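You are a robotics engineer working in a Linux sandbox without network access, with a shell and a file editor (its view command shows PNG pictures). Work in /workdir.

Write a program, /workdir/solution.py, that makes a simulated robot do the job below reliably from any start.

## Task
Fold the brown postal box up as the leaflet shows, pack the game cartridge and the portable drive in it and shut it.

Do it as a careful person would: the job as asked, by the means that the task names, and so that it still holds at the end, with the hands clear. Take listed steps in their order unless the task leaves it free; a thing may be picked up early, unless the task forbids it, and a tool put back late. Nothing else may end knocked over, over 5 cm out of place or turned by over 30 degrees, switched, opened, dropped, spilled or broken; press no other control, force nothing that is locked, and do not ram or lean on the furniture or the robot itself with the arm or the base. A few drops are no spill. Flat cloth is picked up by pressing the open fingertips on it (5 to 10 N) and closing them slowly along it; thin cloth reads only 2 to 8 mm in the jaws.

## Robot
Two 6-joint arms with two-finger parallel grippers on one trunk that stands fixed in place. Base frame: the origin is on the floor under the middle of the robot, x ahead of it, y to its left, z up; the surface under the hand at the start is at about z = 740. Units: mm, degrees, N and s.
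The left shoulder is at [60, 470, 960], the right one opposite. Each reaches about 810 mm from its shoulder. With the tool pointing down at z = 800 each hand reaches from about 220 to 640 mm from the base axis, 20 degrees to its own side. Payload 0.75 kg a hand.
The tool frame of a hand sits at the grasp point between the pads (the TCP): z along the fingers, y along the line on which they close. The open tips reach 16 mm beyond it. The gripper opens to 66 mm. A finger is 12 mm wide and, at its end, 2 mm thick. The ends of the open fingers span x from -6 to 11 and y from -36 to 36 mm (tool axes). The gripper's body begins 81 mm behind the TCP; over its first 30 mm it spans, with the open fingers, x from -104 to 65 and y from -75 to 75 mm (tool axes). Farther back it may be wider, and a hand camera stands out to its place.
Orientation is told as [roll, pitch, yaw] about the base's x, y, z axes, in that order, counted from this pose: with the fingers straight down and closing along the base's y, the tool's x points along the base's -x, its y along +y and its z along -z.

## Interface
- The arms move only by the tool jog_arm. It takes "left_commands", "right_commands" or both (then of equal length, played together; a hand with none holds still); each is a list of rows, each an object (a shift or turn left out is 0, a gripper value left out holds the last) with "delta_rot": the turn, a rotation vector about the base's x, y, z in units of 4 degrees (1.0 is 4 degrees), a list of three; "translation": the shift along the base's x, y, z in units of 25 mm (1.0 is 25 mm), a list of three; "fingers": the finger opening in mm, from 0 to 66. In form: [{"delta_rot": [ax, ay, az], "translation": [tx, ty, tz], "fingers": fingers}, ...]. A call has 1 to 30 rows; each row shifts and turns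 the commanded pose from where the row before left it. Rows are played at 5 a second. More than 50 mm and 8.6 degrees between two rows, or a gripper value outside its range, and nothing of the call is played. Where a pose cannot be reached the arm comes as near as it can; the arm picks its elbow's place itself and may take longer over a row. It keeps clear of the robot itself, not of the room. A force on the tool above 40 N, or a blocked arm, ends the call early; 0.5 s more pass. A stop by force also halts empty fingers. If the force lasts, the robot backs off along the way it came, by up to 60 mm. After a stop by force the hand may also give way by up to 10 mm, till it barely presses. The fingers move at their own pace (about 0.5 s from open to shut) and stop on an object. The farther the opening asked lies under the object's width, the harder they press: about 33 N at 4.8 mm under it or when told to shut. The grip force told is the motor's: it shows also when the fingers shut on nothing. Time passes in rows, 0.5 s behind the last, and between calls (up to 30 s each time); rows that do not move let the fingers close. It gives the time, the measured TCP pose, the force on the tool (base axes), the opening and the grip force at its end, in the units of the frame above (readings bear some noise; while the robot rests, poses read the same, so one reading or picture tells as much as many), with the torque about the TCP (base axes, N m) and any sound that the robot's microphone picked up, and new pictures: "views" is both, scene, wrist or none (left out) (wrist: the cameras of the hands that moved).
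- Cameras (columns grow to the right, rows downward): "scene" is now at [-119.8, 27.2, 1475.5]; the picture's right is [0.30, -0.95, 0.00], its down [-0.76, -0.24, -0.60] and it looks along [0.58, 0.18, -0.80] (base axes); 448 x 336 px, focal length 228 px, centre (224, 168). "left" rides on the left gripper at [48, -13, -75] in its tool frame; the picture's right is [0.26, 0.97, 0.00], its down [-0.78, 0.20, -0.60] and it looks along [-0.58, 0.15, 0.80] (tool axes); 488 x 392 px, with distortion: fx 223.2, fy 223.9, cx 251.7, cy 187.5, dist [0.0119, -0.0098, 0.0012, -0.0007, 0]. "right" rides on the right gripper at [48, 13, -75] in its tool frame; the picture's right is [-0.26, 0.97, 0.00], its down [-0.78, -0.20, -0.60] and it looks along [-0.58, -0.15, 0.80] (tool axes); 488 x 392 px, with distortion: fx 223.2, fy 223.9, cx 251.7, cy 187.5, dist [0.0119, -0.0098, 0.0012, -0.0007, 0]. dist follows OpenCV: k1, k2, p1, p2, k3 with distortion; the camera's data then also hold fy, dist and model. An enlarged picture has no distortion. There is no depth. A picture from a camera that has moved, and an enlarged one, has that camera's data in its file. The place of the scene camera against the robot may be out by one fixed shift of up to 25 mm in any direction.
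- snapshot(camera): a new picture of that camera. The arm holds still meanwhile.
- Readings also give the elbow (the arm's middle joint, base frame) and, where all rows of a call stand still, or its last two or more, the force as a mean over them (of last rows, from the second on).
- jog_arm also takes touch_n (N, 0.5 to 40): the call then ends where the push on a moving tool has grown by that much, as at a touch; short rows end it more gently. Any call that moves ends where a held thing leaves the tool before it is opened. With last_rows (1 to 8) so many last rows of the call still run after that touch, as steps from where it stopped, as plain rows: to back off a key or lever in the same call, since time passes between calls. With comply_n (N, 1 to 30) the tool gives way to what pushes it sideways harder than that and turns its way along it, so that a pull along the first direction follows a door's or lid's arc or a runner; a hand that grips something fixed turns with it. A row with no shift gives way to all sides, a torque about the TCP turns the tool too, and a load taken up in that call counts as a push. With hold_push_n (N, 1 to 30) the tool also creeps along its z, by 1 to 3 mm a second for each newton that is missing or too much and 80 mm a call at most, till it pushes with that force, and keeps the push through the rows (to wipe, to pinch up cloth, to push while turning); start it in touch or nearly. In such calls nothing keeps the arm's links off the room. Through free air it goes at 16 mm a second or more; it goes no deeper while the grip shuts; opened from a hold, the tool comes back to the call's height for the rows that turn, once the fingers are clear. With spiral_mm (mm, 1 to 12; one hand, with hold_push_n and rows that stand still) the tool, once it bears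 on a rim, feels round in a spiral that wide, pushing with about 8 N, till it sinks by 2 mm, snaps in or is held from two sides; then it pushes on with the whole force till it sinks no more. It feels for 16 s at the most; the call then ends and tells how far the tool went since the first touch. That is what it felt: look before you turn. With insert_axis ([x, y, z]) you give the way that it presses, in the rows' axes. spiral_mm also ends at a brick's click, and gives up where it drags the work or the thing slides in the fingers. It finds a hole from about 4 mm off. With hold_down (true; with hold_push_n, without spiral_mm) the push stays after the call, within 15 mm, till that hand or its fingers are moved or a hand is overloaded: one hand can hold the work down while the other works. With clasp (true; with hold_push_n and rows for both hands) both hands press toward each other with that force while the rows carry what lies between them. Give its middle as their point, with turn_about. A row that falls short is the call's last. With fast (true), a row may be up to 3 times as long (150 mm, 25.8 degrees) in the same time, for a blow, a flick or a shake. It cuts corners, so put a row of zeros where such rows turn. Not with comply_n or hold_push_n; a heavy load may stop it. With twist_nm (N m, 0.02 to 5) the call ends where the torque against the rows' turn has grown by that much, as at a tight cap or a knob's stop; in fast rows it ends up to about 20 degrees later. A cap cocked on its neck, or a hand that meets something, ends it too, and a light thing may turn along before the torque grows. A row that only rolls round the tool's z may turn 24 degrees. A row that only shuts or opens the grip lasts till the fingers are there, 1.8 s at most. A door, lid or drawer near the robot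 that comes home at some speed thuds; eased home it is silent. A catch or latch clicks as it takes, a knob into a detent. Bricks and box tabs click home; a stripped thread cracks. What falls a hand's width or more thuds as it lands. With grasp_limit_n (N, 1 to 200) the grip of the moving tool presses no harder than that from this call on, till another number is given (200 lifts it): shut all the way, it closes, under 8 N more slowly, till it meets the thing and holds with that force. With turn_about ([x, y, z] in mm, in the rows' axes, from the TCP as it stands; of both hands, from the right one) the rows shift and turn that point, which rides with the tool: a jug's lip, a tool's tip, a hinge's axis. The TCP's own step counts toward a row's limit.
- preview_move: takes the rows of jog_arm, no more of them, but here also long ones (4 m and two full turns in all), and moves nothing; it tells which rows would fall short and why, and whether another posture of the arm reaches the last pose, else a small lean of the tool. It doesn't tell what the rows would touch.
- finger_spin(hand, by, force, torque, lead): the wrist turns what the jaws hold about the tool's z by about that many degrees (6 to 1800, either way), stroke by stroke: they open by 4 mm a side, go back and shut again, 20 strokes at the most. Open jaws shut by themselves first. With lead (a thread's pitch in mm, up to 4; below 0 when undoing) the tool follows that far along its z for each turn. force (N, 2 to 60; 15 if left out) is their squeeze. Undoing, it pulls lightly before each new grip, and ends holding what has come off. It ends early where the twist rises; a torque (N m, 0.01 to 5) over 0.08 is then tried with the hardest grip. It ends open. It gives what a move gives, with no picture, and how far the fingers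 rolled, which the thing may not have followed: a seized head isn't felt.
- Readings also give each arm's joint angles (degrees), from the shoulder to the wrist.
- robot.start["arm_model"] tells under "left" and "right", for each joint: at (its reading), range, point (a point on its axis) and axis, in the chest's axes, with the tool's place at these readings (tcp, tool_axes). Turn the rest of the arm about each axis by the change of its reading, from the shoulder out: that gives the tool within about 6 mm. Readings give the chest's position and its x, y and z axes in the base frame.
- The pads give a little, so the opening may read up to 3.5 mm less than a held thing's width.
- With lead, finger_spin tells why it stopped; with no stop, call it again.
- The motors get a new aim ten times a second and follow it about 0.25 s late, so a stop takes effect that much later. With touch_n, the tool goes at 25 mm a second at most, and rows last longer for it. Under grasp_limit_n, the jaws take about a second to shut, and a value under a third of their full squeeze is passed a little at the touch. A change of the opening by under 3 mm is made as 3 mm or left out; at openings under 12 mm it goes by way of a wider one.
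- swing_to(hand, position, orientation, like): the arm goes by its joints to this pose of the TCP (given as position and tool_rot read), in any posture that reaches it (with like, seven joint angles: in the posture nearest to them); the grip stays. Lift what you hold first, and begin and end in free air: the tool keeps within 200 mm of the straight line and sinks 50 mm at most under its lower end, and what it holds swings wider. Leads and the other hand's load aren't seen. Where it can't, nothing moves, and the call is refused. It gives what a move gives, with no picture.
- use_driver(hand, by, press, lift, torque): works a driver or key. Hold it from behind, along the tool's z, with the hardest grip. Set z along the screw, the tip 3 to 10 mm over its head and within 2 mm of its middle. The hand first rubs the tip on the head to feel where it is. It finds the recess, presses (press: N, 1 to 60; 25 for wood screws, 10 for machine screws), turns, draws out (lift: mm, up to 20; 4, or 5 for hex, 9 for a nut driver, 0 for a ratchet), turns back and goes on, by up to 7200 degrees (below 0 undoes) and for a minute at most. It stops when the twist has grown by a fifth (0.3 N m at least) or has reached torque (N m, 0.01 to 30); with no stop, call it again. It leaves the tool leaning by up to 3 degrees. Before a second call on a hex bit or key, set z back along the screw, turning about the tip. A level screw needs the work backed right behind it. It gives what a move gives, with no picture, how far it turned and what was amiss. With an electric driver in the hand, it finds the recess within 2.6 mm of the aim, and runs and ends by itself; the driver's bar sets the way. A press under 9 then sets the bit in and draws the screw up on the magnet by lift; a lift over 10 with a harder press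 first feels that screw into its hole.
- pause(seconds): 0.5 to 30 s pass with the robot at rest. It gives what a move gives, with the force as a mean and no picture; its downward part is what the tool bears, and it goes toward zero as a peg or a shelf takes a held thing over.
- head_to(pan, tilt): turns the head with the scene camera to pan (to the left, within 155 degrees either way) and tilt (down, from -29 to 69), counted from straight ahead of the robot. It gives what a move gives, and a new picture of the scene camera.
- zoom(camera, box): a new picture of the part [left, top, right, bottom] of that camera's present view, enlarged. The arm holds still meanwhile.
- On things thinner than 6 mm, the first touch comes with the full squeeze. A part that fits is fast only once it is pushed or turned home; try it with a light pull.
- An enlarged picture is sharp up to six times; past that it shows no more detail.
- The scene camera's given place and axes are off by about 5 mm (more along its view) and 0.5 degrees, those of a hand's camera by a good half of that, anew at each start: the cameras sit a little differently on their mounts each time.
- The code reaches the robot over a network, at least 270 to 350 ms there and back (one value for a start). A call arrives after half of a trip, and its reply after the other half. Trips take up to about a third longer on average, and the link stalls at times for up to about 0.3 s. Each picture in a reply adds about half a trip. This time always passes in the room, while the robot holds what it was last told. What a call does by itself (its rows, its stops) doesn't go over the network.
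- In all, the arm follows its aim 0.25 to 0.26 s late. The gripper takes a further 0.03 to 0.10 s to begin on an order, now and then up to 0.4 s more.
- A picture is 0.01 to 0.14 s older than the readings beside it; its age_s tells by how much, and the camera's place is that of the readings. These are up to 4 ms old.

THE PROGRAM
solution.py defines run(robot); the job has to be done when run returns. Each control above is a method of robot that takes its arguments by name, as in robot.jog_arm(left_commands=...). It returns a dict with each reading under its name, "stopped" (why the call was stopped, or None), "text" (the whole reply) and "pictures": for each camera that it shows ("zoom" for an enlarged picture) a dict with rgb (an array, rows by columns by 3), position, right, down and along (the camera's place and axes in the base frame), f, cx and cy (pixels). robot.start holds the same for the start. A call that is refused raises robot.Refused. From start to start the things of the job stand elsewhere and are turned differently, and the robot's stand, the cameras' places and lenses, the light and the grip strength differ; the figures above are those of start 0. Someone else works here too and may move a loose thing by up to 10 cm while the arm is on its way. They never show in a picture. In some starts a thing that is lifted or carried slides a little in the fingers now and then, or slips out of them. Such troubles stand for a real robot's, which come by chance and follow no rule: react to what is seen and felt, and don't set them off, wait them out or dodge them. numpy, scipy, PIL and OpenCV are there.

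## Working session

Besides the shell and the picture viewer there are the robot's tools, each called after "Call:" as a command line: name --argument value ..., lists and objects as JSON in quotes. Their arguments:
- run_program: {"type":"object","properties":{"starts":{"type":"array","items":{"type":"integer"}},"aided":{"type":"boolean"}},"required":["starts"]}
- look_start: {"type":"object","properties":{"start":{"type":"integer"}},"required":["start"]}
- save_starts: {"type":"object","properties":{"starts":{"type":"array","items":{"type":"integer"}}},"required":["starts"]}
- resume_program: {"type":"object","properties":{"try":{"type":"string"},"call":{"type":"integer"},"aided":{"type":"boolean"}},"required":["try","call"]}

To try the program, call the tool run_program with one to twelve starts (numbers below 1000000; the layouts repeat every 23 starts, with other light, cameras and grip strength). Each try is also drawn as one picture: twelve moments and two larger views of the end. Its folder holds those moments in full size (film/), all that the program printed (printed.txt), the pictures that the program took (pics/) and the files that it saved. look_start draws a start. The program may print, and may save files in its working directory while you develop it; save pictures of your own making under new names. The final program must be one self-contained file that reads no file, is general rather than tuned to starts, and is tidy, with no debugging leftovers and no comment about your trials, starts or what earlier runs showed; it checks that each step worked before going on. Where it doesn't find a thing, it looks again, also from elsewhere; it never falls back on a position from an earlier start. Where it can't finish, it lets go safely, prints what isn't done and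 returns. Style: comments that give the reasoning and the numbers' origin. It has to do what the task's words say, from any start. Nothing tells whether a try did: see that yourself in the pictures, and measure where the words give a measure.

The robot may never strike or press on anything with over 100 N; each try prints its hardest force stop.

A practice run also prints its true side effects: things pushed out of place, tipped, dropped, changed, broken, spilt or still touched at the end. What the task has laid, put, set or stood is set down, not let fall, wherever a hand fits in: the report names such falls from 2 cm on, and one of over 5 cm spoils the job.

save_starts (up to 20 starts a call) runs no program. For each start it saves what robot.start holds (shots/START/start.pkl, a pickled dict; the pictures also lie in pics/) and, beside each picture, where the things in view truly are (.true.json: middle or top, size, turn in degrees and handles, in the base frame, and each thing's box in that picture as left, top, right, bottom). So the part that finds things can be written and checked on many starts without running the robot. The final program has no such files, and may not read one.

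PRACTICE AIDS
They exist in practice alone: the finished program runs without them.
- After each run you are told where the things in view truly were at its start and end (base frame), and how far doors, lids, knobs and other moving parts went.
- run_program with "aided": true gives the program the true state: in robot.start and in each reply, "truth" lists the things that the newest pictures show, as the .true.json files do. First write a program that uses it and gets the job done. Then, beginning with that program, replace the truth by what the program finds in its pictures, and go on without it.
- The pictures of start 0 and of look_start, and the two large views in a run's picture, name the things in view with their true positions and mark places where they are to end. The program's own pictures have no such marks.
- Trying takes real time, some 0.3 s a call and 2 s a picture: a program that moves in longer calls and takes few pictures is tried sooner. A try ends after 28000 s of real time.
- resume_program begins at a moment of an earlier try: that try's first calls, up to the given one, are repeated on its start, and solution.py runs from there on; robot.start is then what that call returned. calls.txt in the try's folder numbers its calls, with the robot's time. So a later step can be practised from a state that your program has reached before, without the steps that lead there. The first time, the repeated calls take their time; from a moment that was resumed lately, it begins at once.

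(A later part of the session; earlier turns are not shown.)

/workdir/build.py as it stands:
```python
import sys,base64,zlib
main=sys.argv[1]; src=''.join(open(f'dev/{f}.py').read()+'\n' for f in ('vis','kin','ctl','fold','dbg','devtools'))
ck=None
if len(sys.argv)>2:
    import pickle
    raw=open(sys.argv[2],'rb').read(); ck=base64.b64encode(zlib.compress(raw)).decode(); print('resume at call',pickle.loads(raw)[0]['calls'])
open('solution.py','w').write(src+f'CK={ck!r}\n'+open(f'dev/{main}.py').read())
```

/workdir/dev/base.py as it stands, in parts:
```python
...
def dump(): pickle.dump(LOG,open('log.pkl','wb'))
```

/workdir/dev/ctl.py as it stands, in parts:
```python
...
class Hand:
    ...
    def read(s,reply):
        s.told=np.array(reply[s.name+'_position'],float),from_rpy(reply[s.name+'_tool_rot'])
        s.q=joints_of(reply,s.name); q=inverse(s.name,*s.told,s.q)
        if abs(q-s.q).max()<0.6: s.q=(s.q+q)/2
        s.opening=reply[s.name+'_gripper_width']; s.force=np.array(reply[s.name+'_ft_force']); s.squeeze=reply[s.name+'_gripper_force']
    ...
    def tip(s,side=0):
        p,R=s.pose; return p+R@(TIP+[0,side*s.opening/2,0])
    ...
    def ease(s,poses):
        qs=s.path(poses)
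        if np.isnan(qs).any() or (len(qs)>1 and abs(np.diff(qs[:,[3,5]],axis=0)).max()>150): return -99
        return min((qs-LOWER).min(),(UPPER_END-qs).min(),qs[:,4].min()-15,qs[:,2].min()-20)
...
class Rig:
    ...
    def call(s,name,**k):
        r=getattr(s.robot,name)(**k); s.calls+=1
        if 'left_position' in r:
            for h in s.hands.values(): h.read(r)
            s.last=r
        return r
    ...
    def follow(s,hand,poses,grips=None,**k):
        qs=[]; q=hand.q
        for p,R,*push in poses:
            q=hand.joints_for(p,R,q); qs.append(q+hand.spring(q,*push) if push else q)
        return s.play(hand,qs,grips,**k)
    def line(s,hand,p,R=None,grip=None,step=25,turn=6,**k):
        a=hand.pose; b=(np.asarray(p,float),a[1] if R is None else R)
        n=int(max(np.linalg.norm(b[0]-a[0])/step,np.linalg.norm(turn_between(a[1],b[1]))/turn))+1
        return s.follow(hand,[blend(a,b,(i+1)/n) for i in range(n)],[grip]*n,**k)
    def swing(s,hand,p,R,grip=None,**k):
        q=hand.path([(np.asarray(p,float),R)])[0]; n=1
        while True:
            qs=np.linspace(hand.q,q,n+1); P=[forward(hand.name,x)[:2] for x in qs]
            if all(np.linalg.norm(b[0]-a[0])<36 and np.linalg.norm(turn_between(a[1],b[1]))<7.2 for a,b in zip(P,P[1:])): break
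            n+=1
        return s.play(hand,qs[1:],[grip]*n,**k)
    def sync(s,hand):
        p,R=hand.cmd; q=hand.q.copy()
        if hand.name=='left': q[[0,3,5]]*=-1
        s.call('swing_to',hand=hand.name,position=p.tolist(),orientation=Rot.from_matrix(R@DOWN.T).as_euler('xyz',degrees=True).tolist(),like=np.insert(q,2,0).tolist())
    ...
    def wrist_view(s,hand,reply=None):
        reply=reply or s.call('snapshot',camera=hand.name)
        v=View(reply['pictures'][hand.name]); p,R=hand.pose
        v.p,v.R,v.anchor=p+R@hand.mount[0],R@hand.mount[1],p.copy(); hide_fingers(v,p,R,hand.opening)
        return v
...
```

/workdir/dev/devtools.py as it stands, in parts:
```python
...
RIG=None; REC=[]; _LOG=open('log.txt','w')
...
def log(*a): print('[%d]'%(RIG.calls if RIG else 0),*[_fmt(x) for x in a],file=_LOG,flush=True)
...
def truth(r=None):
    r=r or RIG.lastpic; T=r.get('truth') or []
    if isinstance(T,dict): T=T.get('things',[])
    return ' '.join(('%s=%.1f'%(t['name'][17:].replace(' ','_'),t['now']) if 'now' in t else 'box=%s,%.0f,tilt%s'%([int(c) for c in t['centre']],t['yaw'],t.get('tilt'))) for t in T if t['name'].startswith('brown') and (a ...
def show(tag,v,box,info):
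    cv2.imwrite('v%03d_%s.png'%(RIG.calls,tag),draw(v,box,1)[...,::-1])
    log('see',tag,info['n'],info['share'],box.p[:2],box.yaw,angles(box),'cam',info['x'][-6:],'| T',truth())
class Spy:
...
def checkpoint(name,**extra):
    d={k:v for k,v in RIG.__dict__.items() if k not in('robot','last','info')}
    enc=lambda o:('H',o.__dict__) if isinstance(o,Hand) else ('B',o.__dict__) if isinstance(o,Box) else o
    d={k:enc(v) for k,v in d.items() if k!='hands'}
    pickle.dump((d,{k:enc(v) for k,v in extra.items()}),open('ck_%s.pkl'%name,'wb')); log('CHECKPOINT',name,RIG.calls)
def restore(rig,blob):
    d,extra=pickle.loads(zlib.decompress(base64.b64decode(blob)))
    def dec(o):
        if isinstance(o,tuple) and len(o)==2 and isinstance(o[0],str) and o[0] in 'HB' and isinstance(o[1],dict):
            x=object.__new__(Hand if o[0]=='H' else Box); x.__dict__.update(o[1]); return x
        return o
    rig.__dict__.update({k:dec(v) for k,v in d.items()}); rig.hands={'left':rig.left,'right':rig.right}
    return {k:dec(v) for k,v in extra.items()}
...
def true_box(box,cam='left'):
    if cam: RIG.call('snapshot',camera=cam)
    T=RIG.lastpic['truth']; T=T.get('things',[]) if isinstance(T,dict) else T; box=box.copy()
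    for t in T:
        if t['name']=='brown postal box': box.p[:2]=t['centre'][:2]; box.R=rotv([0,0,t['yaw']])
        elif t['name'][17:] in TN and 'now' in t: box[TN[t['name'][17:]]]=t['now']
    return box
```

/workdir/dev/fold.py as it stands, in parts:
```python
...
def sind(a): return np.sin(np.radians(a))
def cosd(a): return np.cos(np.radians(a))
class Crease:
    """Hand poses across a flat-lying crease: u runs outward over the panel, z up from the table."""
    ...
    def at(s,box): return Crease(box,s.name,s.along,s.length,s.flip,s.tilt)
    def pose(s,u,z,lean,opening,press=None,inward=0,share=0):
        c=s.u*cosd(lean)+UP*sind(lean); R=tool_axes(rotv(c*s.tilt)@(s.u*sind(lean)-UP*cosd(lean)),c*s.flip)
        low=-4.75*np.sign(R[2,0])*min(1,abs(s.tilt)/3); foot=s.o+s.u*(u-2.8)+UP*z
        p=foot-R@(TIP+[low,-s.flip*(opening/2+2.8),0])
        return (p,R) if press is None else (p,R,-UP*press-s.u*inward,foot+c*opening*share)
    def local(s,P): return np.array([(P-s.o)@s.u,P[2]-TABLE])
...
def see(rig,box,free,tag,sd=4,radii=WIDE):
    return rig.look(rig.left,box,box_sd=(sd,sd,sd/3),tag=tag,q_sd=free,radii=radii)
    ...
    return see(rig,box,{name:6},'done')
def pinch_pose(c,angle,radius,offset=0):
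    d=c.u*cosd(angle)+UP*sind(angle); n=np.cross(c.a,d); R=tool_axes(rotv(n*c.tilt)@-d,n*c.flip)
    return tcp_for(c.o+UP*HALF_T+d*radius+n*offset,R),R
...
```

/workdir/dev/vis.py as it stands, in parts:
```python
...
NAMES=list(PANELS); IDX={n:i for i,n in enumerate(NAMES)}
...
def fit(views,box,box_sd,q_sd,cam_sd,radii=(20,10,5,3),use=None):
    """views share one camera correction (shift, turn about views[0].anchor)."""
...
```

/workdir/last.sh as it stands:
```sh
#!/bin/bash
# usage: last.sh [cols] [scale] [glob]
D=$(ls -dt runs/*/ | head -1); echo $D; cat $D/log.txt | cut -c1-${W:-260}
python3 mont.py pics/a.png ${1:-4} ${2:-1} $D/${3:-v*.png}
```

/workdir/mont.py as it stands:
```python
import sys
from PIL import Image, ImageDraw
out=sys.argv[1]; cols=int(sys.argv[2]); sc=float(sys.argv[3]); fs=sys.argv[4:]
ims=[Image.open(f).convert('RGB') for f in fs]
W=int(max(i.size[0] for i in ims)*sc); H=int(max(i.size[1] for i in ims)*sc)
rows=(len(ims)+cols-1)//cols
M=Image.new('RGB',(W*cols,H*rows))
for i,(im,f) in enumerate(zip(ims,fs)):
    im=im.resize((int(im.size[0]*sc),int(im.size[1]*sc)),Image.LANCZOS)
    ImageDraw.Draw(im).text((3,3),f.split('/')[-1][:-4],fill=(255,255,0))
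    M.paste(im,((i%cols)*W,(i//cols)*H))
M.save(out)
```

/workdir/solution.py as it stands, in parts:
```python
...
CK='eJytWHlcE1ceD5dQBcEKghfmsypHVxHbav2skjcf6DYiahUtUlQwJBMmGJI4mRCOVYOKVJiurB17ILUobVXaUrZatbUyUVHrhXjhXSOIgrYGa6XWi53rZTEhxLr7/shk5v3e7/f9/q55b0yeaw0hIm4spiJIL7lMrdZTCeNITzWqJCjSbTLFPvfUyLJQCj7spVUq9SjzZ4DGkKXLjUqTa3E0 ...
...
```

View /workdir/runs/024_start20/film.png

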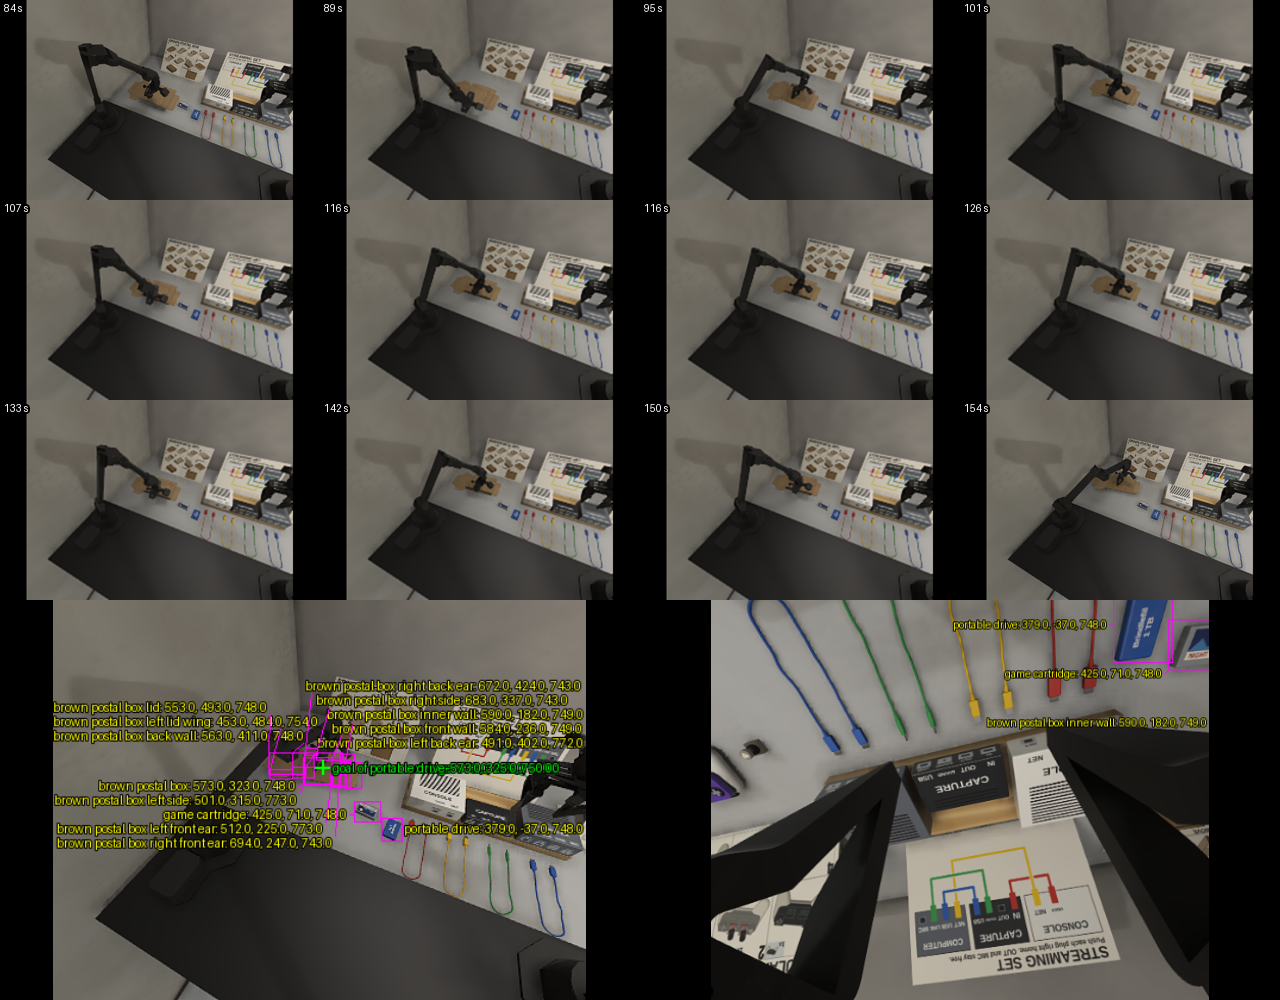

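```bash
cd /workdir && cat > dev/p1.py <<'E'
def run(robot):
    global RIG
    robot=Spy(robot); RIG=rig=Rig(robot)
    box=restore(rig,CK)['box']; L=rig.left; name='side-'; length=48.1; along=20
    g0=min(63,length+15); u0=length+3-g0; N=14; FLOOR=2.5
    options=[Crease(box,name,along,length,f,t) for f in (1,-1) for t in (0,-12,12,-22,22)]
    score=[min(L.ease([c.pose(u0,FLOOR,a,g) for a,g in ((-3,g0),(15,g0),(30,g0),(45,g0),(45,10))]),15)-abs(c.tilt)/4 for c in options]
    c=options[int(np.argmax(score))]; log(name,'flip',c.flip,'tilt',c.tilt,'ease',max(score))
    def tips(tag):
        p,R=L.pose; log('   ',tag,'A',c.local(L.tip(-c.flip)),'B',c.local(L.tip(c.flip)),'lean %.1f'%np.degrees(np.arcsin(c.flip*R[2,1])),'F',L.force,'g',L.opening,L.squeeze,truth())
    rig.swing(L,*c.pose(u0,90,-3,g0),grip=g0); rig.sync(L)
    rig.line(L,*c.pose(u0,25,-3,g0),step=15); box=see(rig,box,{name:5},'above'); c=c.at(box); tips('above')
    for z in (15,8): rig.line(L,*c.pose(u0,z,-3,g0),step=4); tips('down')
    rig.follow(L,[c.pose(u0,z,-2.5,g0,f,0,0.35) for z,f in ((5,0),(FLOOR,0),(FLOOR,3),(FLOOR,N/2),(FLOOR,N))],learn=False); tips('press')
    u0=c.local(L.tip(-c.flip))[0]; span=length-u0
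    rig.follow(L,[c.pose(u0,FLOOR,-2.5,span,N,0,0.3)]*4,[span-4]*4,learn=False,grasp_limit_n=9); tips('close')
    leans=np.linspace(-2.5,45,13)[1:]
    rig.follow(L,[c.pose(u0,FLOOR,a,span-(a/17)**2,N-4*a/45,2) for a in leans],[span-18]*len(leans),learn=False,views='wrist'); tips('lift')
    rig.call('pause',seconds=4)
    gs=np.linspace(L.opening,66,4)[1:]
    rig.follow(L,[c.pose(u0,FLOOR,45,g,4) for g in gs]+[c.pose(u0,z,a,66) for z,a in ((3,45),(10,42),(20,35),(30,28),(38,21),(42,14),(45,7),(45,0))],list(gs)+[66]*8,learn=False,grasp_limit_n=200,views='wrist'); tips('back')
    box[name]=true_box(box,None)[name]; box=see(rig,box,{name:5},'rest',radii=(14,8,4,3)); c=c.at(box)
    checkpoint('p1',box=box)
    t=box[name]; u0=length*cosd(t)+1.5*sind(t)+3-66
    for z in (20,8): rig.line(L,*c.pose(u0,z,0,66),step=6); tips('down')
    rig.follow(L,[c.pose(u0,z,0,66,f) for z,f in ((5,0),(FLOOR,0),(FLOOR,3),(FLOOR,6),(FLOOR,10))],learn=False); tips('press')
    u0=c.local(L.tip(-c.flip))[0]
    E=lambda t:np.array([length*cosd(t)+1.5*sind(t)-u0,length*sind(t)-1.5*cosd(t)-1.5])
    h=E(t)[1]; ts=np.arange(t,120,1.); d=np.array([np.hypot(*E(x)) for x in ts]); gs=np.sqrt(d*d-h*h); leans=np.array([np.degrees(np.arctan2(*E(x)[::-1])) for x in ts])-np.degrees(np.arctan2(h,gs))
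    G=lambda a:np.interp(a,leans,gs)-0.0875*h
    rig.follow(L,[c.pose(u0,FLOOR,0,G(0),10)]*3,[G(0)-4]*3,learn=False,grasp_limit_n=6,views='wrist'); tips('close')
    for part in np.linspace(0,45,13)[1:].reshape(3,-1):
        rig.follow(L,[c.pose(u0,FLOOR,a,G(a),10,1) for a in part],[G(a)-5 for a in part],learn=False,views='wrist'); tips('lean'); log(G(part[-1]),np.interp(part[-1],leans,ts))
    for part in np.linspace(G(45)-5,7,13)[1:].reshape(3,-1):
        rig.follow(L,[c.pose(u0,FLOOR,45,g,10,1) for g in part],part,learn=False,views='wrist'); tips('shut')
    checkpoint('p2',box=box,u0=u0)
    for hold in (0,5,10,20):
        if hold:
            gs=np.linspace(45,7,9); rig.follow(L,[c.pose(u0,FLOOR,45,g,8,1) for g in gs],gs,learn=False,views='wrist'); tips('shut')
            rig.call('pause',seconds=hold)
        gs=np.linspace(7,50,9); rig.follow(L,[c.pose(u0,FLOOR,45,g,8,0) for g in gs],gs,learn=False,views='wrist'); tips('open %d'%hold)
E
python3 build.py p1 runs/021_start20/ck_cal.pkl
```

```text
resume at call 10
```

Call:
resume_program --try "021_start20" --call 10 --aided true

```text
start 20: the program crashed; ended at 59 s after 20 calls; force stops 1, the hardest at 40 N; side effects: parcel is still touched; parcel left side is still touched; picture: runs/025_start20/film.png
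truly, at the start (base frame, mm): brown postal box middle [403.0, 299.0, 741.0], turned 0.0 degrees; game cartridge middle [425.0, 71.0, 748.0], turned 82.0 degrees; brown postal box inside top [403.0, 301.0, 743.0], turned 0.0 degrees; portable drive middle [379.0, -37.0, 748.0], turned 175.0 degrees; video lead middle [310.0, -130.0, 743.0]; brown postal box inner wall middle [402.0, 156.0, 741.0], turned to 0.0 degrees (shut 90.0, open 0.0); brown postal box back wall middle [403.0, 387.0, 741.0], turned to -0.0 degrees (shut 90.0, open 0.0); brown postal box left front ear middle [292.0, 209.0, 741.0], turned to -0.0 degrees (shut 90.0, open 0.0); brown postal box lid middle [404.0, 470.0, 741.0], turned to -0.0 degrees (shut 90.0, open 0.0); brown postal box left back ear middle [293.0, 387.0, 741.0], turned to 0.0 degrees (shut 90.0, open 0.0); brown postal box left lid wing middle [304.0, 473.0, 741.0], turned to 0.0 degrees (shut 90.0, open 0.0); brown postal box wall top middle [402.0, 183.0, 741.0], turned to -0.0 degrees (shut 90.0, open 0.0); video plug middle [430.0, -102.0, 745.0], turned -90.0 degrees; brown postal box front wall middle [403.0, 211.0, 741.0], turned to -0.0 degrees (shut 90.0, open 0.0); brown postal box left side middle [292.0, 299.0, 741.0], turned to -0.0 degrees (shut 90.0, open 0.0); brown postal box lid flap middle [404.0, 549.0, 741.0], turned to 0.0 degrees (shut 90.0, open 0.0)
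truly, at the end (base frame, mm): brown postal box middle [417.0, 296.0, 741.0], turned -2.0 degrees; game cartridge middle [425.0, 71.0, 748.0], turned 82.0 degrees; brown postal box inside top [417.0, 298.0, 743.0], turned -2.0 degrees; portable drive middle [379.0, -37.0, 748.0], turned 175.0 degrees; brown postal box left side middle [317.0, 300.0, 761.0], turned to 54.0 degrees (shut 90.0, open 0.0); brown postal box left back ear middle [320.0, 387.0, 761.0], turned to 0.1 degrees (shut 90.0, open 0.0); brown postal box back wall middle [421.0, 384.0, 742.0], turned to 0.1 degrees (shut 90.0, open 0.0); brown postal box front wall middle [414.0, 208.0, 742.0], turned to 0.5 degrees (shut 90.0, open 0.0); brown postal box left lid wing middle [324.0, 474.0, 742.0], turned to 0.1 degrees (shut 90.0, open 0.0); brown postal box wall top middle [413.0, 180.0, 742.0], turned to -0.0 degrees (shut 90.0, open 0.0); brown postal box lid middle [424.0, 467.0, 742.0], turned to -0.1 degrees (shut 90.0, open 0.0); brown postal box inner wall middle [412.0, 153.0, 742.0], turned to -0.0 degrees (shut 90.0, open 0.0); brown postal box right side middle [528.0, 292.0, 742.0], turned to 0.1 degrees (shut 90.0, open 0.0); brown postal box right front ear middle [524.0, 202.0, 742.0], turned to 0.1 degrees (shut 90.0, open 0.0); brown postal box right lid wing middle [524.0, 466.0, 742.0], turned to -0.0 degrees (shut 90.0, open 0.0); brown postal box lid flap middle [427.0, 546.0, 742.0], turned to -0.0 degrees (shut 90.0, open 0.0)
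truly, parts that move: brown postal box inner wall turns from 90 (shut) to 0 (open) degrees: 0 at the start, 0 to 0 on the way, -0 at the end; brown postal box back wall turns from 90 (shut) to 0 (open) degrees: -0 at the start, -0 to 0.2 on the way, 0.1 at the end; brown postal box left front ear turns from 90 (shut) to 0 (open) degrees: -0 at the start, -0 to -0 on the way, -0 at the end; brown postal box lid turns from 90 (shut) to 0 (open) degrees: -0 at the start, -0.1 to -0 on the way, -0.1 at the end; brown postal box left back ear turns from 90 (shut) to 0 (open) degrees: 0 at the start, 0 to 0.1 on the way, 0.1 at the end; brown postal box left lid wing turns from 90 (shut) to 0 (open) degrees: 0 at the start, 0 to 0.1 on the way, 0.1 at the end; brown postal box wall top turns from 90 (shut) to 0 (open) degrees: -0 at the start, -0 to -0 on the way, -0 at the end; brown postal box front wall turns from 90 (shut) to 0 (open) degrees: -0 at the start, -0 to 0.6 on the way, 0.5 at the end
Traceback (most recent call last):
  File "solution.py", line 578, in run
    rig.follow(L,[c.pose(u0,FLOOR,45,g,10,1) for g in part],part,learn=False,views='wrist'); tips('shut')
    ~~~~~~~~~~^^^^^^^^^^^^^^^^^^^^^^^^^^^^^^^^^^^^^^^^^^^^^^^^^^^^^^^^^^^^^^^^^^^^^^^^^^^^^
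  File "solution.py", line 357, in follow
    return s.play(hand,qs,grips,**k)
           ~~~~~~^^^^^^^^^^^^^^^^^^^
  File "solution.py", line 350, in play
    hand.cmd=hand.told; hand.sense[:]=0; raise Halted(trouble)
                                         ^^^^^^^^^^^^^^^^^^^^^
<run_path>.Halted: stopped in row 4 (left hand): the force on the tool passed its limit at 40 N (the readings are from after the stop); the commanded pose is now the measured one
```

```bash
cd /workdir && ./last.sh 3 1
```

```text
runs/025_start20/
[10] side- flip 1 tilt -12 ease 12.00
[14] see above 193 0.98 [402.7 300. ] 0.14 side-=-1 cam [ 0.  -0.1  0.5  0.1  0.  -0. ] | T box=[403, 299, 741],0,tilt0
[14]     above A [-12.1  28.5] B [50.9 24.9] lean -3.2 F [ 1.2 -2.2  4.1] g 63.10 0.10 box=[403, 299, 741],0,tilt0
[15]     down A [-11.4  15.6] B [51.6 12.1] lean -3.2 F [ 0.5 -2.7  3.6] g 63.10 0.00 box=[403, 299, 741],0,tilt0
[16]     down A [-11.6   8.9] B [51.4  5.5] lean -3.1 F [-5.   3.9  5.1] g 63.10 0.00 box=[403, 299, 741],0,tilt0
[17]     press A [-12.1   3.5] B [51.  1.] lean -2.2 F [ 1.  -0.7 20.1] g 63.10 0.10 box=[403, 299, 741],0,tilt0
[18]     close A [-10.1   3.6] B [49.8  1.2] lean -2.3 F [ 0.5  0.3 23.1] g 60.00 6.70 box=[403, 299, 741],0,tilt0
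[19]     lift A [-13.6   4.6] B [23.9 41.1] lean 44.3 F [-15.1   2.7  22.5] g 52.40 7.10 box=[403, 297, 741],-1,tilt0 left_side=57.7
[21]     back A [-13.2  46.5] B [52.7 46.9] lean 0.3 F [ 7.  -3.5 -4.7] g 65.90 0.00 box=[418, 297, 742],-2,tilt0 left_side=26.5
[22] see rest 187 0.09 [402.8 299.8] 0.09 side-=26 cam [-0.  0.  0.  0. -0.  0.] | T box=[418, 297, 742],-2,tilt0 left_side=26.5
[22] CHECKPOINT p1 22
[23]     down A [-19.   21.2] B [46.9 21.6] lean 0.3 F [-5.8  3.2  3.5] g 65.90 0.10 box=[418, 297, 742],-2,tilt0 left_side=26.5
[24]     down A [-21.6  10.7] B [44.3 10.2] lean -0.4 F [ 1.2 -1.7  4.2] g 65.90 0.10 box=[418, 297, 742],-2,tilt0 left_side=26.5
[25]     press A [-19.2   3.5] B [46.7  3.5] lean -0.0 F [ 1.1  0.7 15.2] g 65.90 0.00 box=[418, 297, 742],-2,tilt0 left_side=26.5
[26]     close A [-18.5   3.7] B [40.6  3.9] lean 0.2 F [-3.8  4.4 13.6] g 59.10 0.90 box=[417, 297, 741],-2,tilt0 left_side=26.5
[27]     lean A [-19.    4.3] B [30.5 17. ] lean 14.5 F [-6.8  4.1 15. ] g 51.10 0.10 box=[417, 296, 741],-2,tilt0 left_side=26.5
[27] 57.66 48.15
[28]     lean A [-19.3   4.2] B [23.5 28.4] lean 29.5 F [-10.1   3.8  20.6] g 49.20 2.70 box=[417, 296, 741],-2,tilt0 left_side=37.1
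[28] 52.28 69.65
[29]     lean A [-20.5   3.9] B [13.6 37.7] lean 44.8 F [-14.8   4.1  23.4] g 48.10 6.50 box=[417, 296, 741],-2,tilt0 left_side=53.0
[29] 45.67 90.55
```

```bash
cd /workdir && cat >> dev/devtools.py <<'E'
def see(rig,box,free,tag,sd=2,radii=(14,8,4,3)):
    hand=rig.left; r=rig.call('snapshot',camera='left'); t=true_box(box,None)
    pickle.dump(dict(pic=r['pictures']['left'],hand=dict(hand.__dict__),prior=box.__dict__,true=t.__dict__,free=free),open('s%03d_%s.pkl'%(rig.calls,tag),'wb'))
    v=rig.wrist_view(hand,r); new,info=fit([v],t,[sd,sd,0,0,0,sd/3],np.zeros(len(NAMES)),(1,1,1,.4,.4,.4),radii)
    hand.local+=info['x'][-6:]; show(tag,v,new,info); return new
E
python3 - <<'E'
s=open('/workdir/dev/p1.py').read()
a=s.index("    rig.swing(L,*c.pose(u0,90"); b=s.index("    t=box[name]; u0=")
open('/workdir/dev/pass1.txt','w').write(s[a:b])
s=s[:a]+"    box=see(rig,box,{name:5},'rest'); c=c.at(box)\n"+s[b:]
open('/workdir/dev/p1.py','w').write(s)
E
python3 build.py p1 runs/025_start20/ck_p1.pkl
```

```text
resume at call 22
```

Call:
resume_program --try "025_start20" --call 22 --aided true

```text
start 20: the program ran to its end; ended at 121 s after 21 calls; force stops 0; side effects: parcel is still touched; parcel left side is still touched; picture: runs/026_start20/film.png
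truly, at the start (base frame, mm): brown postal box middle [403.0, 299.0, 741.0], turned 0.0 degrees; game cartridge middle [425.0, 71.0, 748.0], turned 82.0 degrees; brown postal box inside top [403.0, 301.0, 743.0], turned 0.0 degrees; portable drive middle [379.0, -37.0, 748.0], turned 175.0 degrees; video lead middle [310.0, -130.0, 743.0]; brown postal box inner wall middle [402.0, 156.0, 741.0], turned to 0.0 degrees (shut 90.0, open 0.0); brown postal box back wall middle [403.0, 387.0, 741.0], turned to -0.0 degrees (shut 90.0, open 0.0); brown postal box left front ear middle [292.0, 209.0, 741.0], turned to -0.0 degrees (shut 90.0, open 0.0); brown postal box lid middle [404.0, 470.0, 741.0], turned to -0.0 degrees (shut 90.0, open 0.0); brown postal box left back ear middle [293.0, 387.0, 741.0], turned to 0.0 degrees (shut 90.0, open 0.0); brown postal box left lid wing middle [304.0, 473.0, 741.0], turned to 0.0 degrees (shut 90.0, open 0.0); brown postal box wall top middle [402.0, 183.0, 741.0], turned to -0.0 degrees (shut 90.0, open 0.0); video plug middle [430.0, -102.0, 745.0], turned -90.0 degrees; brown postal box front wall middle [403.0, 211.0, 741.0], turned to -0.0 degrees (shut 90.0, open 0.0); brown postal box left side middle [292.0, 299.0, 741.0], turned to -0.0 degrees (shut 90.0, open 0.0); brown postal box lid flap middle [404.0, 549.0, 741.0], turned to 0.0 degrees (shut 90.0, open 0.0)
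truly, at the end (base frame, mm): brown postal box middle [423.0, 296.0, 741.0], turned -2.0 degrees; game cartridge middle [425.0, 71.0, 748.0], turned 82.0 degrees; brown postal box inside top [423.0, 297.0, 743.0], turned -2.0 degrees; portable drive middle [379.0, -37.0, 748.0], turned 175.0 degrees; brown postal box left side middle [333.0, 299.0, 765.0], turned to 83.6 degrees (shut 90.0, open 0.0); brown postal box left back ear middle [337.0, 387.0, 765.0], turned to -0.3 degrees (shut 90.0, open 0.0); brown postal box back wall middle [426.0, 384.0, 742.0], turned to 0.2 degrees (shut 90.0, open 0.0); brown postal box left front ear middle [330.0, 209.0, 765.0], turned to -0.3 degrees (shut 90.0, open 0.0); brown postal box front wall middle [419.0, 207.0, 742.0], turned to 0.2 degrees (shut 90.0, open 0.0); brown postal box left lid wing middle [330.0, 473.0, 742.0], turned to 0.1 degrees (shut 90.0, open 0.0); brown postal box wall top middle [418.0, 180.0, 742.0], turned to -0.0 degrees (shut 90.0, open 0.0); brown postal box lid middle [429.0, 467.0, 742.0], turned to -0.1 degrees (shut 90.0, open 0.0); brown postal box inner wall middle [417.0, 153.0, 742.0], turned to -0.0 degrees (shut 90.0, open 0.0); brown postal box right side middle [533.0, 291.0, 742.0], turned to 0.2 degrees (shut 90.0, open 0.0); brown postal box right front ear middle [529.0, 201.0, 742.0], turned to 0.1 degrees (shut 90.0, open 0.0); brown postal box right lid wing middle [529.0, 466.0, 742.0], turned to -0.0 degrees (shut 90.0, open 0.0)
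truly, parts that move: brown postal box inner wall turns from 90 (shut) to 0 (open) degrees: 0 at the start, 0 to 0 on the way, -0 at the end; brown postal box back wall turns from 90 (shut) to 0 (open) degrees: -0 at the start, -0 to 0.2 on the way, 0.2 at the end; brown postal box left front ear turns from 90 (shut) to 0 (open) degrees: -0 at the start, -7.5 to -0 on the way, -0.3 at the end; brown postal box lid turns from 90 (shut) to 0 (open) degrees: -0 at the start, -0.1 to -0 on the way, -0.1 at the end; brown postal box left back ear turns from 90 (shut) to 0 (open) degrees: 0 at the start, -7.5 to 0.1 on the way, -0.3 at the end; brown postal box left lid wing turns from 90 (shut) to 0 (open) degrees: 0 at the start, 0 to 0.1 on the way, 0.1 at the end; brown postal box wall top turns from 90 (shut) to 0 (open) degrees: -0 at the start, -0 to -0 on the way, -0 at the end; brown postal box front wall turns from 90 (shut) to 0 (open) degrees: -0 at the start, -0 to 0.6 on the way, 0.2 at the end
```

```bash
cd /workdir && ./last.sh 3 1
```

```text
runs/026_start20/
[22] side- flip 1 tilt -12 ease 12.00
[23] see rest 177 0.97 [417.6 296.9] -1.60 side-=26 front=1 cam [ 0.1  0.  -0.1 -0.1  0.  -0.1] | T box=[418, 297, 742],-2,tilt0 left_side=26.5
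[24]     down A [-19.   21.1] B [46.9 21. ] lean -0.1 F [-7.9  2.9  3.4] g 65.90 0.00 box=[418, 297, 742],-2,tilt0 left_side=26.5
[25]     down A [-20.    9.5] B [45.9  9.6] lean 0.1 F [-5.1  3.8  3.8] g 65.90 0.00 box=[418, 297, 742],-2,tilt0 left_side=26.5
[26]     press A [-19.8   3.7] B [46.1  3.9] lean 0.2 F [-0.8  2.3 16. ] g 65.90 0.10 box=[418, 297, 742],-2,tilt0 left_side=26.5
[27]     close A [-19.    3.7] B [42.   4.1] lean 0.4 F [ 0.3  0.9 15.6] g 61.00 5.90 box=[417, 297, 741],-2,tilt0 left_side=27.0
[28]     lean A [-19.5   4.2] B [35.2 18.8] lean 15.0 F [-9.   4.6 16.6] g 56.60 6.30 box=[417, 297, 741],-2,tilt0 left_side=49.3
[28] 58.14 48.37
[29]     lean A [-20.2   4.2] B [21.9 28. ] lean 29.4 F [-10.4   3.7  17. ] g 48.30 1.80 box=[417, 296, 741],-2,tilt0 left_side=75.4
[29] 52.56 70.10
[30]     lean A [-20.8   4.4] B [ 6.4 30.7] lean 44.0 F [-11.7   3.2  17.3] g 37.80 0.10 box=[417, 296, 741],-2,tilt0 left_side=100.5
[30] 45.68 91.25
[31]     shut A [-21.2   4.3] B [-2.  23.1] lean 44.4 F [-14.    3.5  21.9] g 26.80 0.00 box=[417, 296, 741],-2,tilt0 left_side=115.3
[32]     shut A [-20.4   4.2] B [-9.4 15. ] lean 44.3 F [-15.9   4.4  22.7] g 15.40 0.00 box=[417, 296, 741],-2,tilt0 left_side=129.4 left_back_ear=-1.0 left_front_ear=-1.0
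[33]     shut A [-21.2   3.9] B [-12.8  12.3] lean 45.0 F [-17.8   4.   26.3] g 12.00 4.40 box=[418, 296, 741],-2,tilt0 left_side=138.4 left_back_ear=-7.2 left_front_ear=-7.2
[33] CHECKPOINT p2 33
[34]     open 0 A [-23.1   4.2] B [10.8 37.5] lean 44.4 F [ 7.8 -3.2  7.7] g 47.50 0.20 box=[420, 296, 741],-2,tilt0 left_side=86.7
[35]     shut A [-22.8   4. ] B [-14.1  12.6] lean 44.8 F [-16.    3.5  23.6] g 12.30 4.70 box=[420, 296, 741],-2,tilt0 left_side=137.2 left_back_ear=-4.4 left_front_ear=-4.5
[37]     open 5 A [-23.7   4.5] B [10.7 38.1] lean 44.2 F [ 5.8 -2.5  9.7] g 48.10 0.00 box=[420, 296, 741],-2,tilt0 left_side=85.2
[38]     shut A [-23.7   3.9] B [-15.   12.5] lean 44.7 F [-14.1   4.3  24.4] g 12.20 4.90 box=[420, 296, 741],-2,tilt0 left_side=137.1 left_back_ear=-4.3 left_front_ear=-4.4
[40]     open 10 A [-24.6   4.5] B [10.5 38.1] lean 43.7 F [ 5.8 -1.7  9.8] g 48.50 0.10 box=[421, 296, 741],-2,tilt0 left_side=84.0
[41]     shut A [-24.1   3.8] B [-15.4  12.4] lean 44.5 F [-11.7   2.8  22.9] g 12.20 4.50 box=[421, 296, 741],-2,tilt0 left_side=136.7 left_back_ear=-3.6 left_front_ear=-3.6
[43]     open 20 A [-25.2   4.6] B [ 9.4 38.1] lean 44.0 F [ 7.8 -2.6  9.3] g 48.10 0.10 box=[423, 296, 741],-2,tilt0 left_side=83.7
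```

```bash
cd /workdir && cat > dev/p1.py <<'E'
def run(robot):
    global RIG
    robot=Spy(robot); RIG=rig=Rig(robot)
    ex=restore(rig,CK); box=ex['box']; u0=ex['u0']; L=rig.left; name='side-'; length=48.1; along=20; FLOOR=2.5
    c=Crease(box,name,along,length,1,-12)
    def tips(tag):
        p,R=L.pose; log('   ',tag,'A',c.local(L.tip(-c.flip)),'B',c.local(L.tip(c.flip)),'lean %.1f'%np.degrees(np.arcsin(c.flip*R[2,1])),'F',L.force,'g',L.opening,L.squeeze,truth())
    def opn(tag):
        gs=np.linspace(L.opening,66,10); rig.follow(L,[c.pose(u0,FLOOR,45,g,8,0) for g in gs]+[c.pose(u0,FLOOR,45,66,8,0)]*2,list(gs)+[66,66],learn=False,views='wrist'); tips(tag)
    def shut(lim,end=5):
        gs=np.linspace(60,end,12); rig.follow(L,[c.pose(u0,FLOOR,45,max(g,9),6,0) for g in gs],gs,learn=False,views='wrist',grasp_limit_n=lim); tips('shut %d'%lim)
    opn('open')
    shut(6); rig.call('pause',seconds=10); opn('open after 10')
    shut(12); opn('open'); shut(12); rig.call('pause',seconds=10); opn('open after 10')
    shut(200,0); opn('open'); shut(200,0); rig.call('pause',seconds=10); opn('open after 10')
    shut(200,0); rig.call('pause',seconds=30); opn('open after 30')
    rig.call('pause',seconds=30); rig.call('snapshot',camera='left'); tips('later')
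E
python3 build.py p1 runs/026_start20/ck_p2.pkl
```

```text
resume at call 33
```

Call:
resume_program --try "026_start20" --call 33 --aided true

```text
start 20: the program ran to its end; ended at 218 s after 19 calls; force stops 0; side effects: parcel is still touched; picture: runs/027_start20/film.png
truly, at the start (base frame, mm): brown postal box middle [403.0, 299.0, 741.0], turned 0.0 degrees; game cartridge middle [425.0, 71.0, 748.0], turned 82.0 degrees; brown postal box inside top [403.0, 301.0, 743.0], turned 0.0 degrees; portable drive middle [379.0, -37.0, 748.0], turned 175.0 degrees; video lead middle [310.0, -130.0, 743.0]; brown postal box inner wall middle [402.0, 156.0, 741.0], turned to 0.0 degrees (shut 90.0, open 0.0); brown postal box back wall middle [403.0, 387.0, 741.0], turned to -0.0 degrees (shut 90.0, open 0.0); brown postal box left front ear middle [292.0, 209.0, 741.0], turned to -0.0 degrees (shut 90.0, open 0.0); brown postal box lid middle [404.0, 470.0, 741.0], turned to -0.0 degrees (shut 90.0, open 0.0); brown postal box left back ear middle [293.0, 387.0, 741.0], turned to 0.0 degrees (shut 90.0, open 0.0); brown postal box left lid wing middle [304.0, 473.0, 741.0], turned to 0.0 degrees (shut 90.0, open 0.0); brown postal box wall top middle [402.0, 183.0, 741.0], turned to -0.0 degrees (shut 90.0, open 0.0); video plug middle [430.0, -102.0, 745.0], turned -90.0 degrees; brown postal box front wall middle [403.0, 211.0, 741.0], turned to -0.0 degrees (shut 90.0, open 0.0); brown postal box left side middle [292.0, 299.0, 741.0], turned to -0.0 degrees (shut 90.0, open 0.0); brown postal box lid flap middle [404.0, 549.0, 741.0], turned to 0.0 degrees (shut 90.0, open 0.0)
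truly, at the end (base frame, mm): brown postal box middle [437.0, 290.0, 741.0], turned -3.0 degrees; game cartridge middle [425.0, 71.0, 748.0], turned 82.0 degrees; brown postal box inside top [437.0, 292.0, 743.0], turned -3.0 degrees; portable drive middle [379.0, -37.0, 748.0], turned 175.0 degrees; brown postal box left side middle [347.0, 295.0, 765.0], turned to 80.8 degrees (shut 90.0, open 0.0); brown postal box left back ear middle [351.0, 383.0, 765.0], turned to -1.1 degrees (shut 90.0, open 0.0); brown postal box left front ear middle [342.0, 205.0, 765.0], turned to -0.9 degrees (shut 90.0, open 0.0); brown postal box back wall middle [442.0, 378.0, 742.0], turned to 0.2 degrees (shut 90.0, open 0.0); brown postal box left lid wing middle [347.0, 469.0, 742.0], turned to 0.1 degrees (shut 90.0, open 0.0); brown postal box front wall middle [433.0, 202.0, 742.0], turned to 0.4 degrees (shut 90.0, open 0.0); brown postal box wall top middle [431.0, 175.0, 742.0], turned to -0.1 degrees (shut 90.0, open 0.0); brown postal box lid middle [446.0, 461.0, 742.0], turned to -0.2 degrees (shut 90.0, open 0.0); brown postal box inner wall middle [430.0, 148.0, 742.0], turned to -0.0 degrees (shut 90.0, open 0.0); brown postal box right side middle [548.0, 284.0, 742.0], turned to 0.4 degrees (shut 90.0, open 0.0); brown postal box right front ear middle [543.0, 195.0, 742.0], turned to 0.3 degrees (shut 90.0, open 0.0); brown postal box lid flap middle [450.0, 540.0, 742.0], turned to 0.0 degrees (shut 90.0, open 0.0)
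truly, parts that move: brown postal box inner wall turns from 90 (shut) to 0 (open) degrees: 0 at the start, 0 to 0 on the way, -0 at the end; brown postal box back wall turns from 90 (shut) to 0 (open) degrees: -0 at the start, -0 to 0.2 on the way, 0.2 at the end; brown postal box left front ear turns from 90 (shut) to 0 (open) degrees: -0 at the start, -7.2 to -0 on the way, -0.9 at the end; brown postal box lid turns from 90 (shut) to 0 (open) degrees: -0 at the start, -0.2 to -0 on the way, -0.2 at the end; brown postal box left back ear turns from 90 (shut) to 0 (open) degrees: 0 at the start, -7.2 to 0.1 on the way, -1.1 at the end; brown postal box left lid wing turns from 90 (shut) to 0 (open) degrees: 0 at the start, 0 to 0.1 on the way, 0.1 at the end; brown postal box wall top turns from 90 (shut) to 0 (open) degrees: -0 at the start, -0.1 to -0 on the way, -0.1 at the end; brown postal box front wall turns from 90 (shut) to 0 (open) degrees: -0 at the start, -0 to 0.7 on the way, 0.4 at the end
```

```bash
cd /workdir && ./last.sh 3 1
```

```text
runs/027_start20/
[34]     open A [-23.1   4. ] B [22.4 48.7] lean 44.4 F [ 5.4 -3.8  7.3] g 63.80 0.10 box=[420, 296, 741],-2,tilt0 left_side=75.4 left_back_ear=-1.2 left_front_ear=-1.1
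[35]     shut 6 A [-22.5   4. ] B [-13.7  12.8] lean 45.2 F [-0.7 -2.8 15.2] g 12.50 4.60 box=[419, 296, 741],-2,tilt0 left_side=136.8 left_back_ear=-4.1 left_front_ear=-4.1
[37]     open after 10 A [-23.7   4.7] B [21.7 49. ] lean 44.3 F [ 7.5 -2.4  8.7] g 63.50 0.00 box=[420, 296, 741],-2,tilt0 left_side=80.8
[38]     shut 12 A [-17.5   5. ] B [-13.9   8.6] lean 45.1 F [-9.9  1.3 11.7] g 5.10 2.50 box=[425, 295, 741],-2,tilt0 left_side=134.8 left_back_ear=-1.4 left_front_ear=-1.4
[39]     open A [-23.8   4.6] B [22.2 49.2] lean 44.2 F [ 0.3 -0.4  8.7] g 64.00 0.00 box=[430, 295, 741],-2,tilt0 left_side=80.8 left_back_ear=-1.4 left_front_ear=-1.2
[40]     shut 12 A [-18.2   4.2] B [-15.1   7.3] lean 45.3 F [-13.2   4.7  14.6] g 4.40 0.00 box=[429, 295, 741],-2,tilt0 left_side=130.0 left_back_ear=-1.3 left_front_ear=-1.2
[42]     open after 10 A [-24.2   4.6] B [21.6 49. ] lean 44.1 F [ 7.9 -3.1  7.6] g 63.80 0.10 box=[435, 294, 741],-2,tilt0 left_side=80.8 left_back_ear=-1.3 left_front_ear=-1.1 front_wall=0.7
[43]     shut 200 A [-18.6   4.3] B [-16.7   6.2] lean 44.9 F [-10.9   4.1  12.4] g 2.70 3.10 box=[430, 293, 741],-3,tilt0 left_side=134.5 left_back_ear=-1.3 left_front_ear=-1.1
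[44]     open A [-24.    4.7] B [21.6 49.1] lean 44.3 F [ 7.1 -3.1  8.3] g 63.60 0.10 box=[435, 292, 741],-3,tilt0 left_side=80.8 left_back_ear=-1.3 left_front_ear=-1.1 front_wall=0.7
[45]     shut 200 A [-18.9   4.1] B [-17.2   5.9] lean 44.8 F [-10.1   3.7  11.7] g 2.50 7.40 box=[430, 292, 741],-3,tilt0 left_side=133.4 left_back_ear=-1.2 left_front_ear=-1.0
[47]     open after 10 A [-25.1   4.7] B [20.5 49. ] lean 44.2 F [ 7.9 -1.2  7.8] g 63.60 0.10 box=[436, 291, 741],-3,tilt0 left_side=80.8 left_back_ear=-1.2 left_front_ear=-1.0
[48]     shut 200 A [-19.8   4.1] B [-17.7   6.2] lean 44.8 F [-12.    2.9  14.8] g 3.00 5.00 box=[433, 291, 741],-3,tilt0 left_side=127.7 left_back_ear=-1.2 left_front_ear=-1.0
[50]     open after 30 A [-24.6   4.6] B [20.9 48.9] lean 44.2 F [ 7.6 -2.3  7.7] g 63.50 0.00 box=[437, 290, 741],-3,tilt0 left_side=80.8 left_back_ear=-1.2 left_front_ear=-0.9
[52]     later A [-24.9   4.9] B [21.3 49.2] lean 43.8 F [ 1.4 -0.4  7.9] g 64.00 0.00 box=[437, 290, 741],-3,tilt0 left_side=80.8 left_back_ear=-1.1 left_front_ear=-0.9
Traceback (most recent call last):
  File "/workdir/mont.py", line 4, in <module>
    ims=[Image.open(f).convert('RGB') for f in fs]
         ~~~~~~~~~~^^^
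    fp = builtins.open(filename, "rb")
FileNotFoundError: [Errno 2] No such file or directory: 'runs/027_start20//v*.png'
```

```bash
cd /workdir && python3 - <<'E'
s=open('dev/fold.py').read()
a=s.index('def see('); b=s.index('def pinch_pose')
s=s[:a]+'''FLOOR=2.5
def best_crease(hand,box,name,along,length):
    options=[Crease(box,name,along,length,f,t) for f in (1,-1) for t in (0,-12,12,-22,22)]
    score=[min(hand.ease([c.pose(-18,FLOOR,a,g) for a,g in ((-3,64),(15,60),(30,55),(45,45),(45,10))]),15)-abs(c.tilt)/4 for c in options]
    c=options[int(np.argmax(score))]; log(name,'flip',c.flip,'tilt',c.tilt,'ease',max(score)); return c
def tips(c,tag):
    L=RIG.left; p,R=L.pose; log('   ',tag,'A',c.local(L.tip(-c.flip)),'B',c.local(L.tip(c.flip)),'lean %.1f'%np.degrees(np.arcsin(c.flip*R[2,1])),'F',L.force,'g',L.opening,L.squeeze,truth())
def let_go(rig,c,u0,lean,height):
    L=rig.left; gs=np.linspace(L.opening,66,int((66-L.opening)/7)+3)[1:]
    rig.follow(L,[c.pose(u0,FLOOR,lean,g,8) for g in gs]+[c.pose(u0,FLOOR,lean,66,8)],list(gs)+[66],learn=False,grasp_limit_n=200,views='wrist'); tips(c,'open')
    rig.follow(L,[c.pose(u0,4+height*t,lean*(1-t*t),66) for t in np.linspace(0.1,1,10)],learn=False)
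def prise(rig,box,c,reach):
    L=rig.left; name,length=c.name,c.length; g0=length+reach+3; u0=-reach; N=14
    rig.swing(L,*c.pose(u0,90,-3,g0),grip=g0); rig.sync(L)
    rig.line(L,*c.pose(u0,25,-3,g0),step=15); box=see(rig,box,{name:5},'above'); c=c.at(box); tips(c,'above')
    for z in (15,8): rig.line(L,*c.pose(u0,z,-3,g0),step=4); tips(c,'down')
    rig.follow(L,[c.pose(u0,z,-2.5,g0,f,0,0.35) for z,f in ((5,0),(FLOOR,0),(FLOOR,3),(FLOOR,N/2),(FLOOR,N))],learn=False); tips(c,'press')
    u0=c.local(L.tip(-c.flip))[0]; span=length-u0
    rig.follow(L,[c.pose(u0,FLOOR,-2.5,span,N,0,0.3)]*4,[span-4]*4,learn=False,grasp_limit_n=9); tips(c,'close')
    leans=np.linspace(-2.5,45,13)[1:]; short=lambda a:span-np.sqrt(length**2-(u0*sind(a))**2)+u0*cosd(a)+2*a/45
    rig.follow(L,[c.pose(u0,FLOOR,a,span-short(a),N-4*a/45,1) for a in leans],[span-18]*len(leans),learn=False,views='wrist'); tips(c,'lift')
    rig.call('pause',seconds=4); let_go(rig,c,u0,45,42); box[name]=27
    return see(rig,box,{name:10},'prised')
def fold_over(rig,box,c,end_gap,hold,most=30):
    L=rig.left; name,length=c.name,c.length; c=c.at(box); t=box[name]
    E=lambda t:np.array([length*cosd(t)+1.5*sind(t)-u0,length*sind(t)-1.5*cosd(t)-1.5])
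    u0=max(length*cosd(t)+1.5*sind(t)+3-66,-most)
    for z in (E(t)[1]+10,8): rig.line(L,*c.pose(u0,z,0,66),step=8); tips(c,'down')
    rig.follow(L,[c.pose(u0,z,0,66,f) for z,f in ((5,0),(FLOOR,0),(FLOOR,3),(FLOOR,6),(FLOOR,10))],learn=False); tips(c,'press')
    u0=c.local(L.tip(-c.flip))[0]; g=E(t)[0]-0.0875*E(t)[1]
    rig.follow(L,[c.pose(u0,FLOOR,0,g,10)]*3,[g-4]*3,learn=False,grasp_limit_n=7)
    leans=np.linspace(0,45,11)[1:]; gs=g-(g-38)*(leans/45)**1.4
    rig.follow(L,[c.pose(u0,FLOOR,a,g,10,1) for a,g in zip(leans,gs)],gs-3*(1-leans/45),learn=False,views='wrist'); tips(c,'lean')
    for part in np.linspace(38,end_gap,9)[1:].reshape(2,-1):
        rig.follow(L,[c.pose(u0,FLOOR,45,g,10,1) for g in part],part,learn=False,views='wrist'); tips(c,'shut')
    rig.call('pause',seconds=hold); let_go(rig,c,u0,45,55); box[name]=80
    return see(rig,box,{name:10},'folded')
'''+s[b:]
open('dev/fold.py','w').write(s)
E
cat > dev/p1.py <<'E'
def run(robot):
    global RIG
    robot=Spy(robot); RIG=rig=Rig(robot)
    box=restore(rig,CK)['box']; L=rig.left
    c=best_crease(L,box,'wing-',185,39.6)
    box=prise(rig,box,c,21); checkpoint('a',box=box)
    box=fold_over(rig,box,c,7,10); checkpoint('b',box=box)
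E
python3 build.py p1 runs/021_start20/ck_cal.pkl
```

```text
resume at call 10
```

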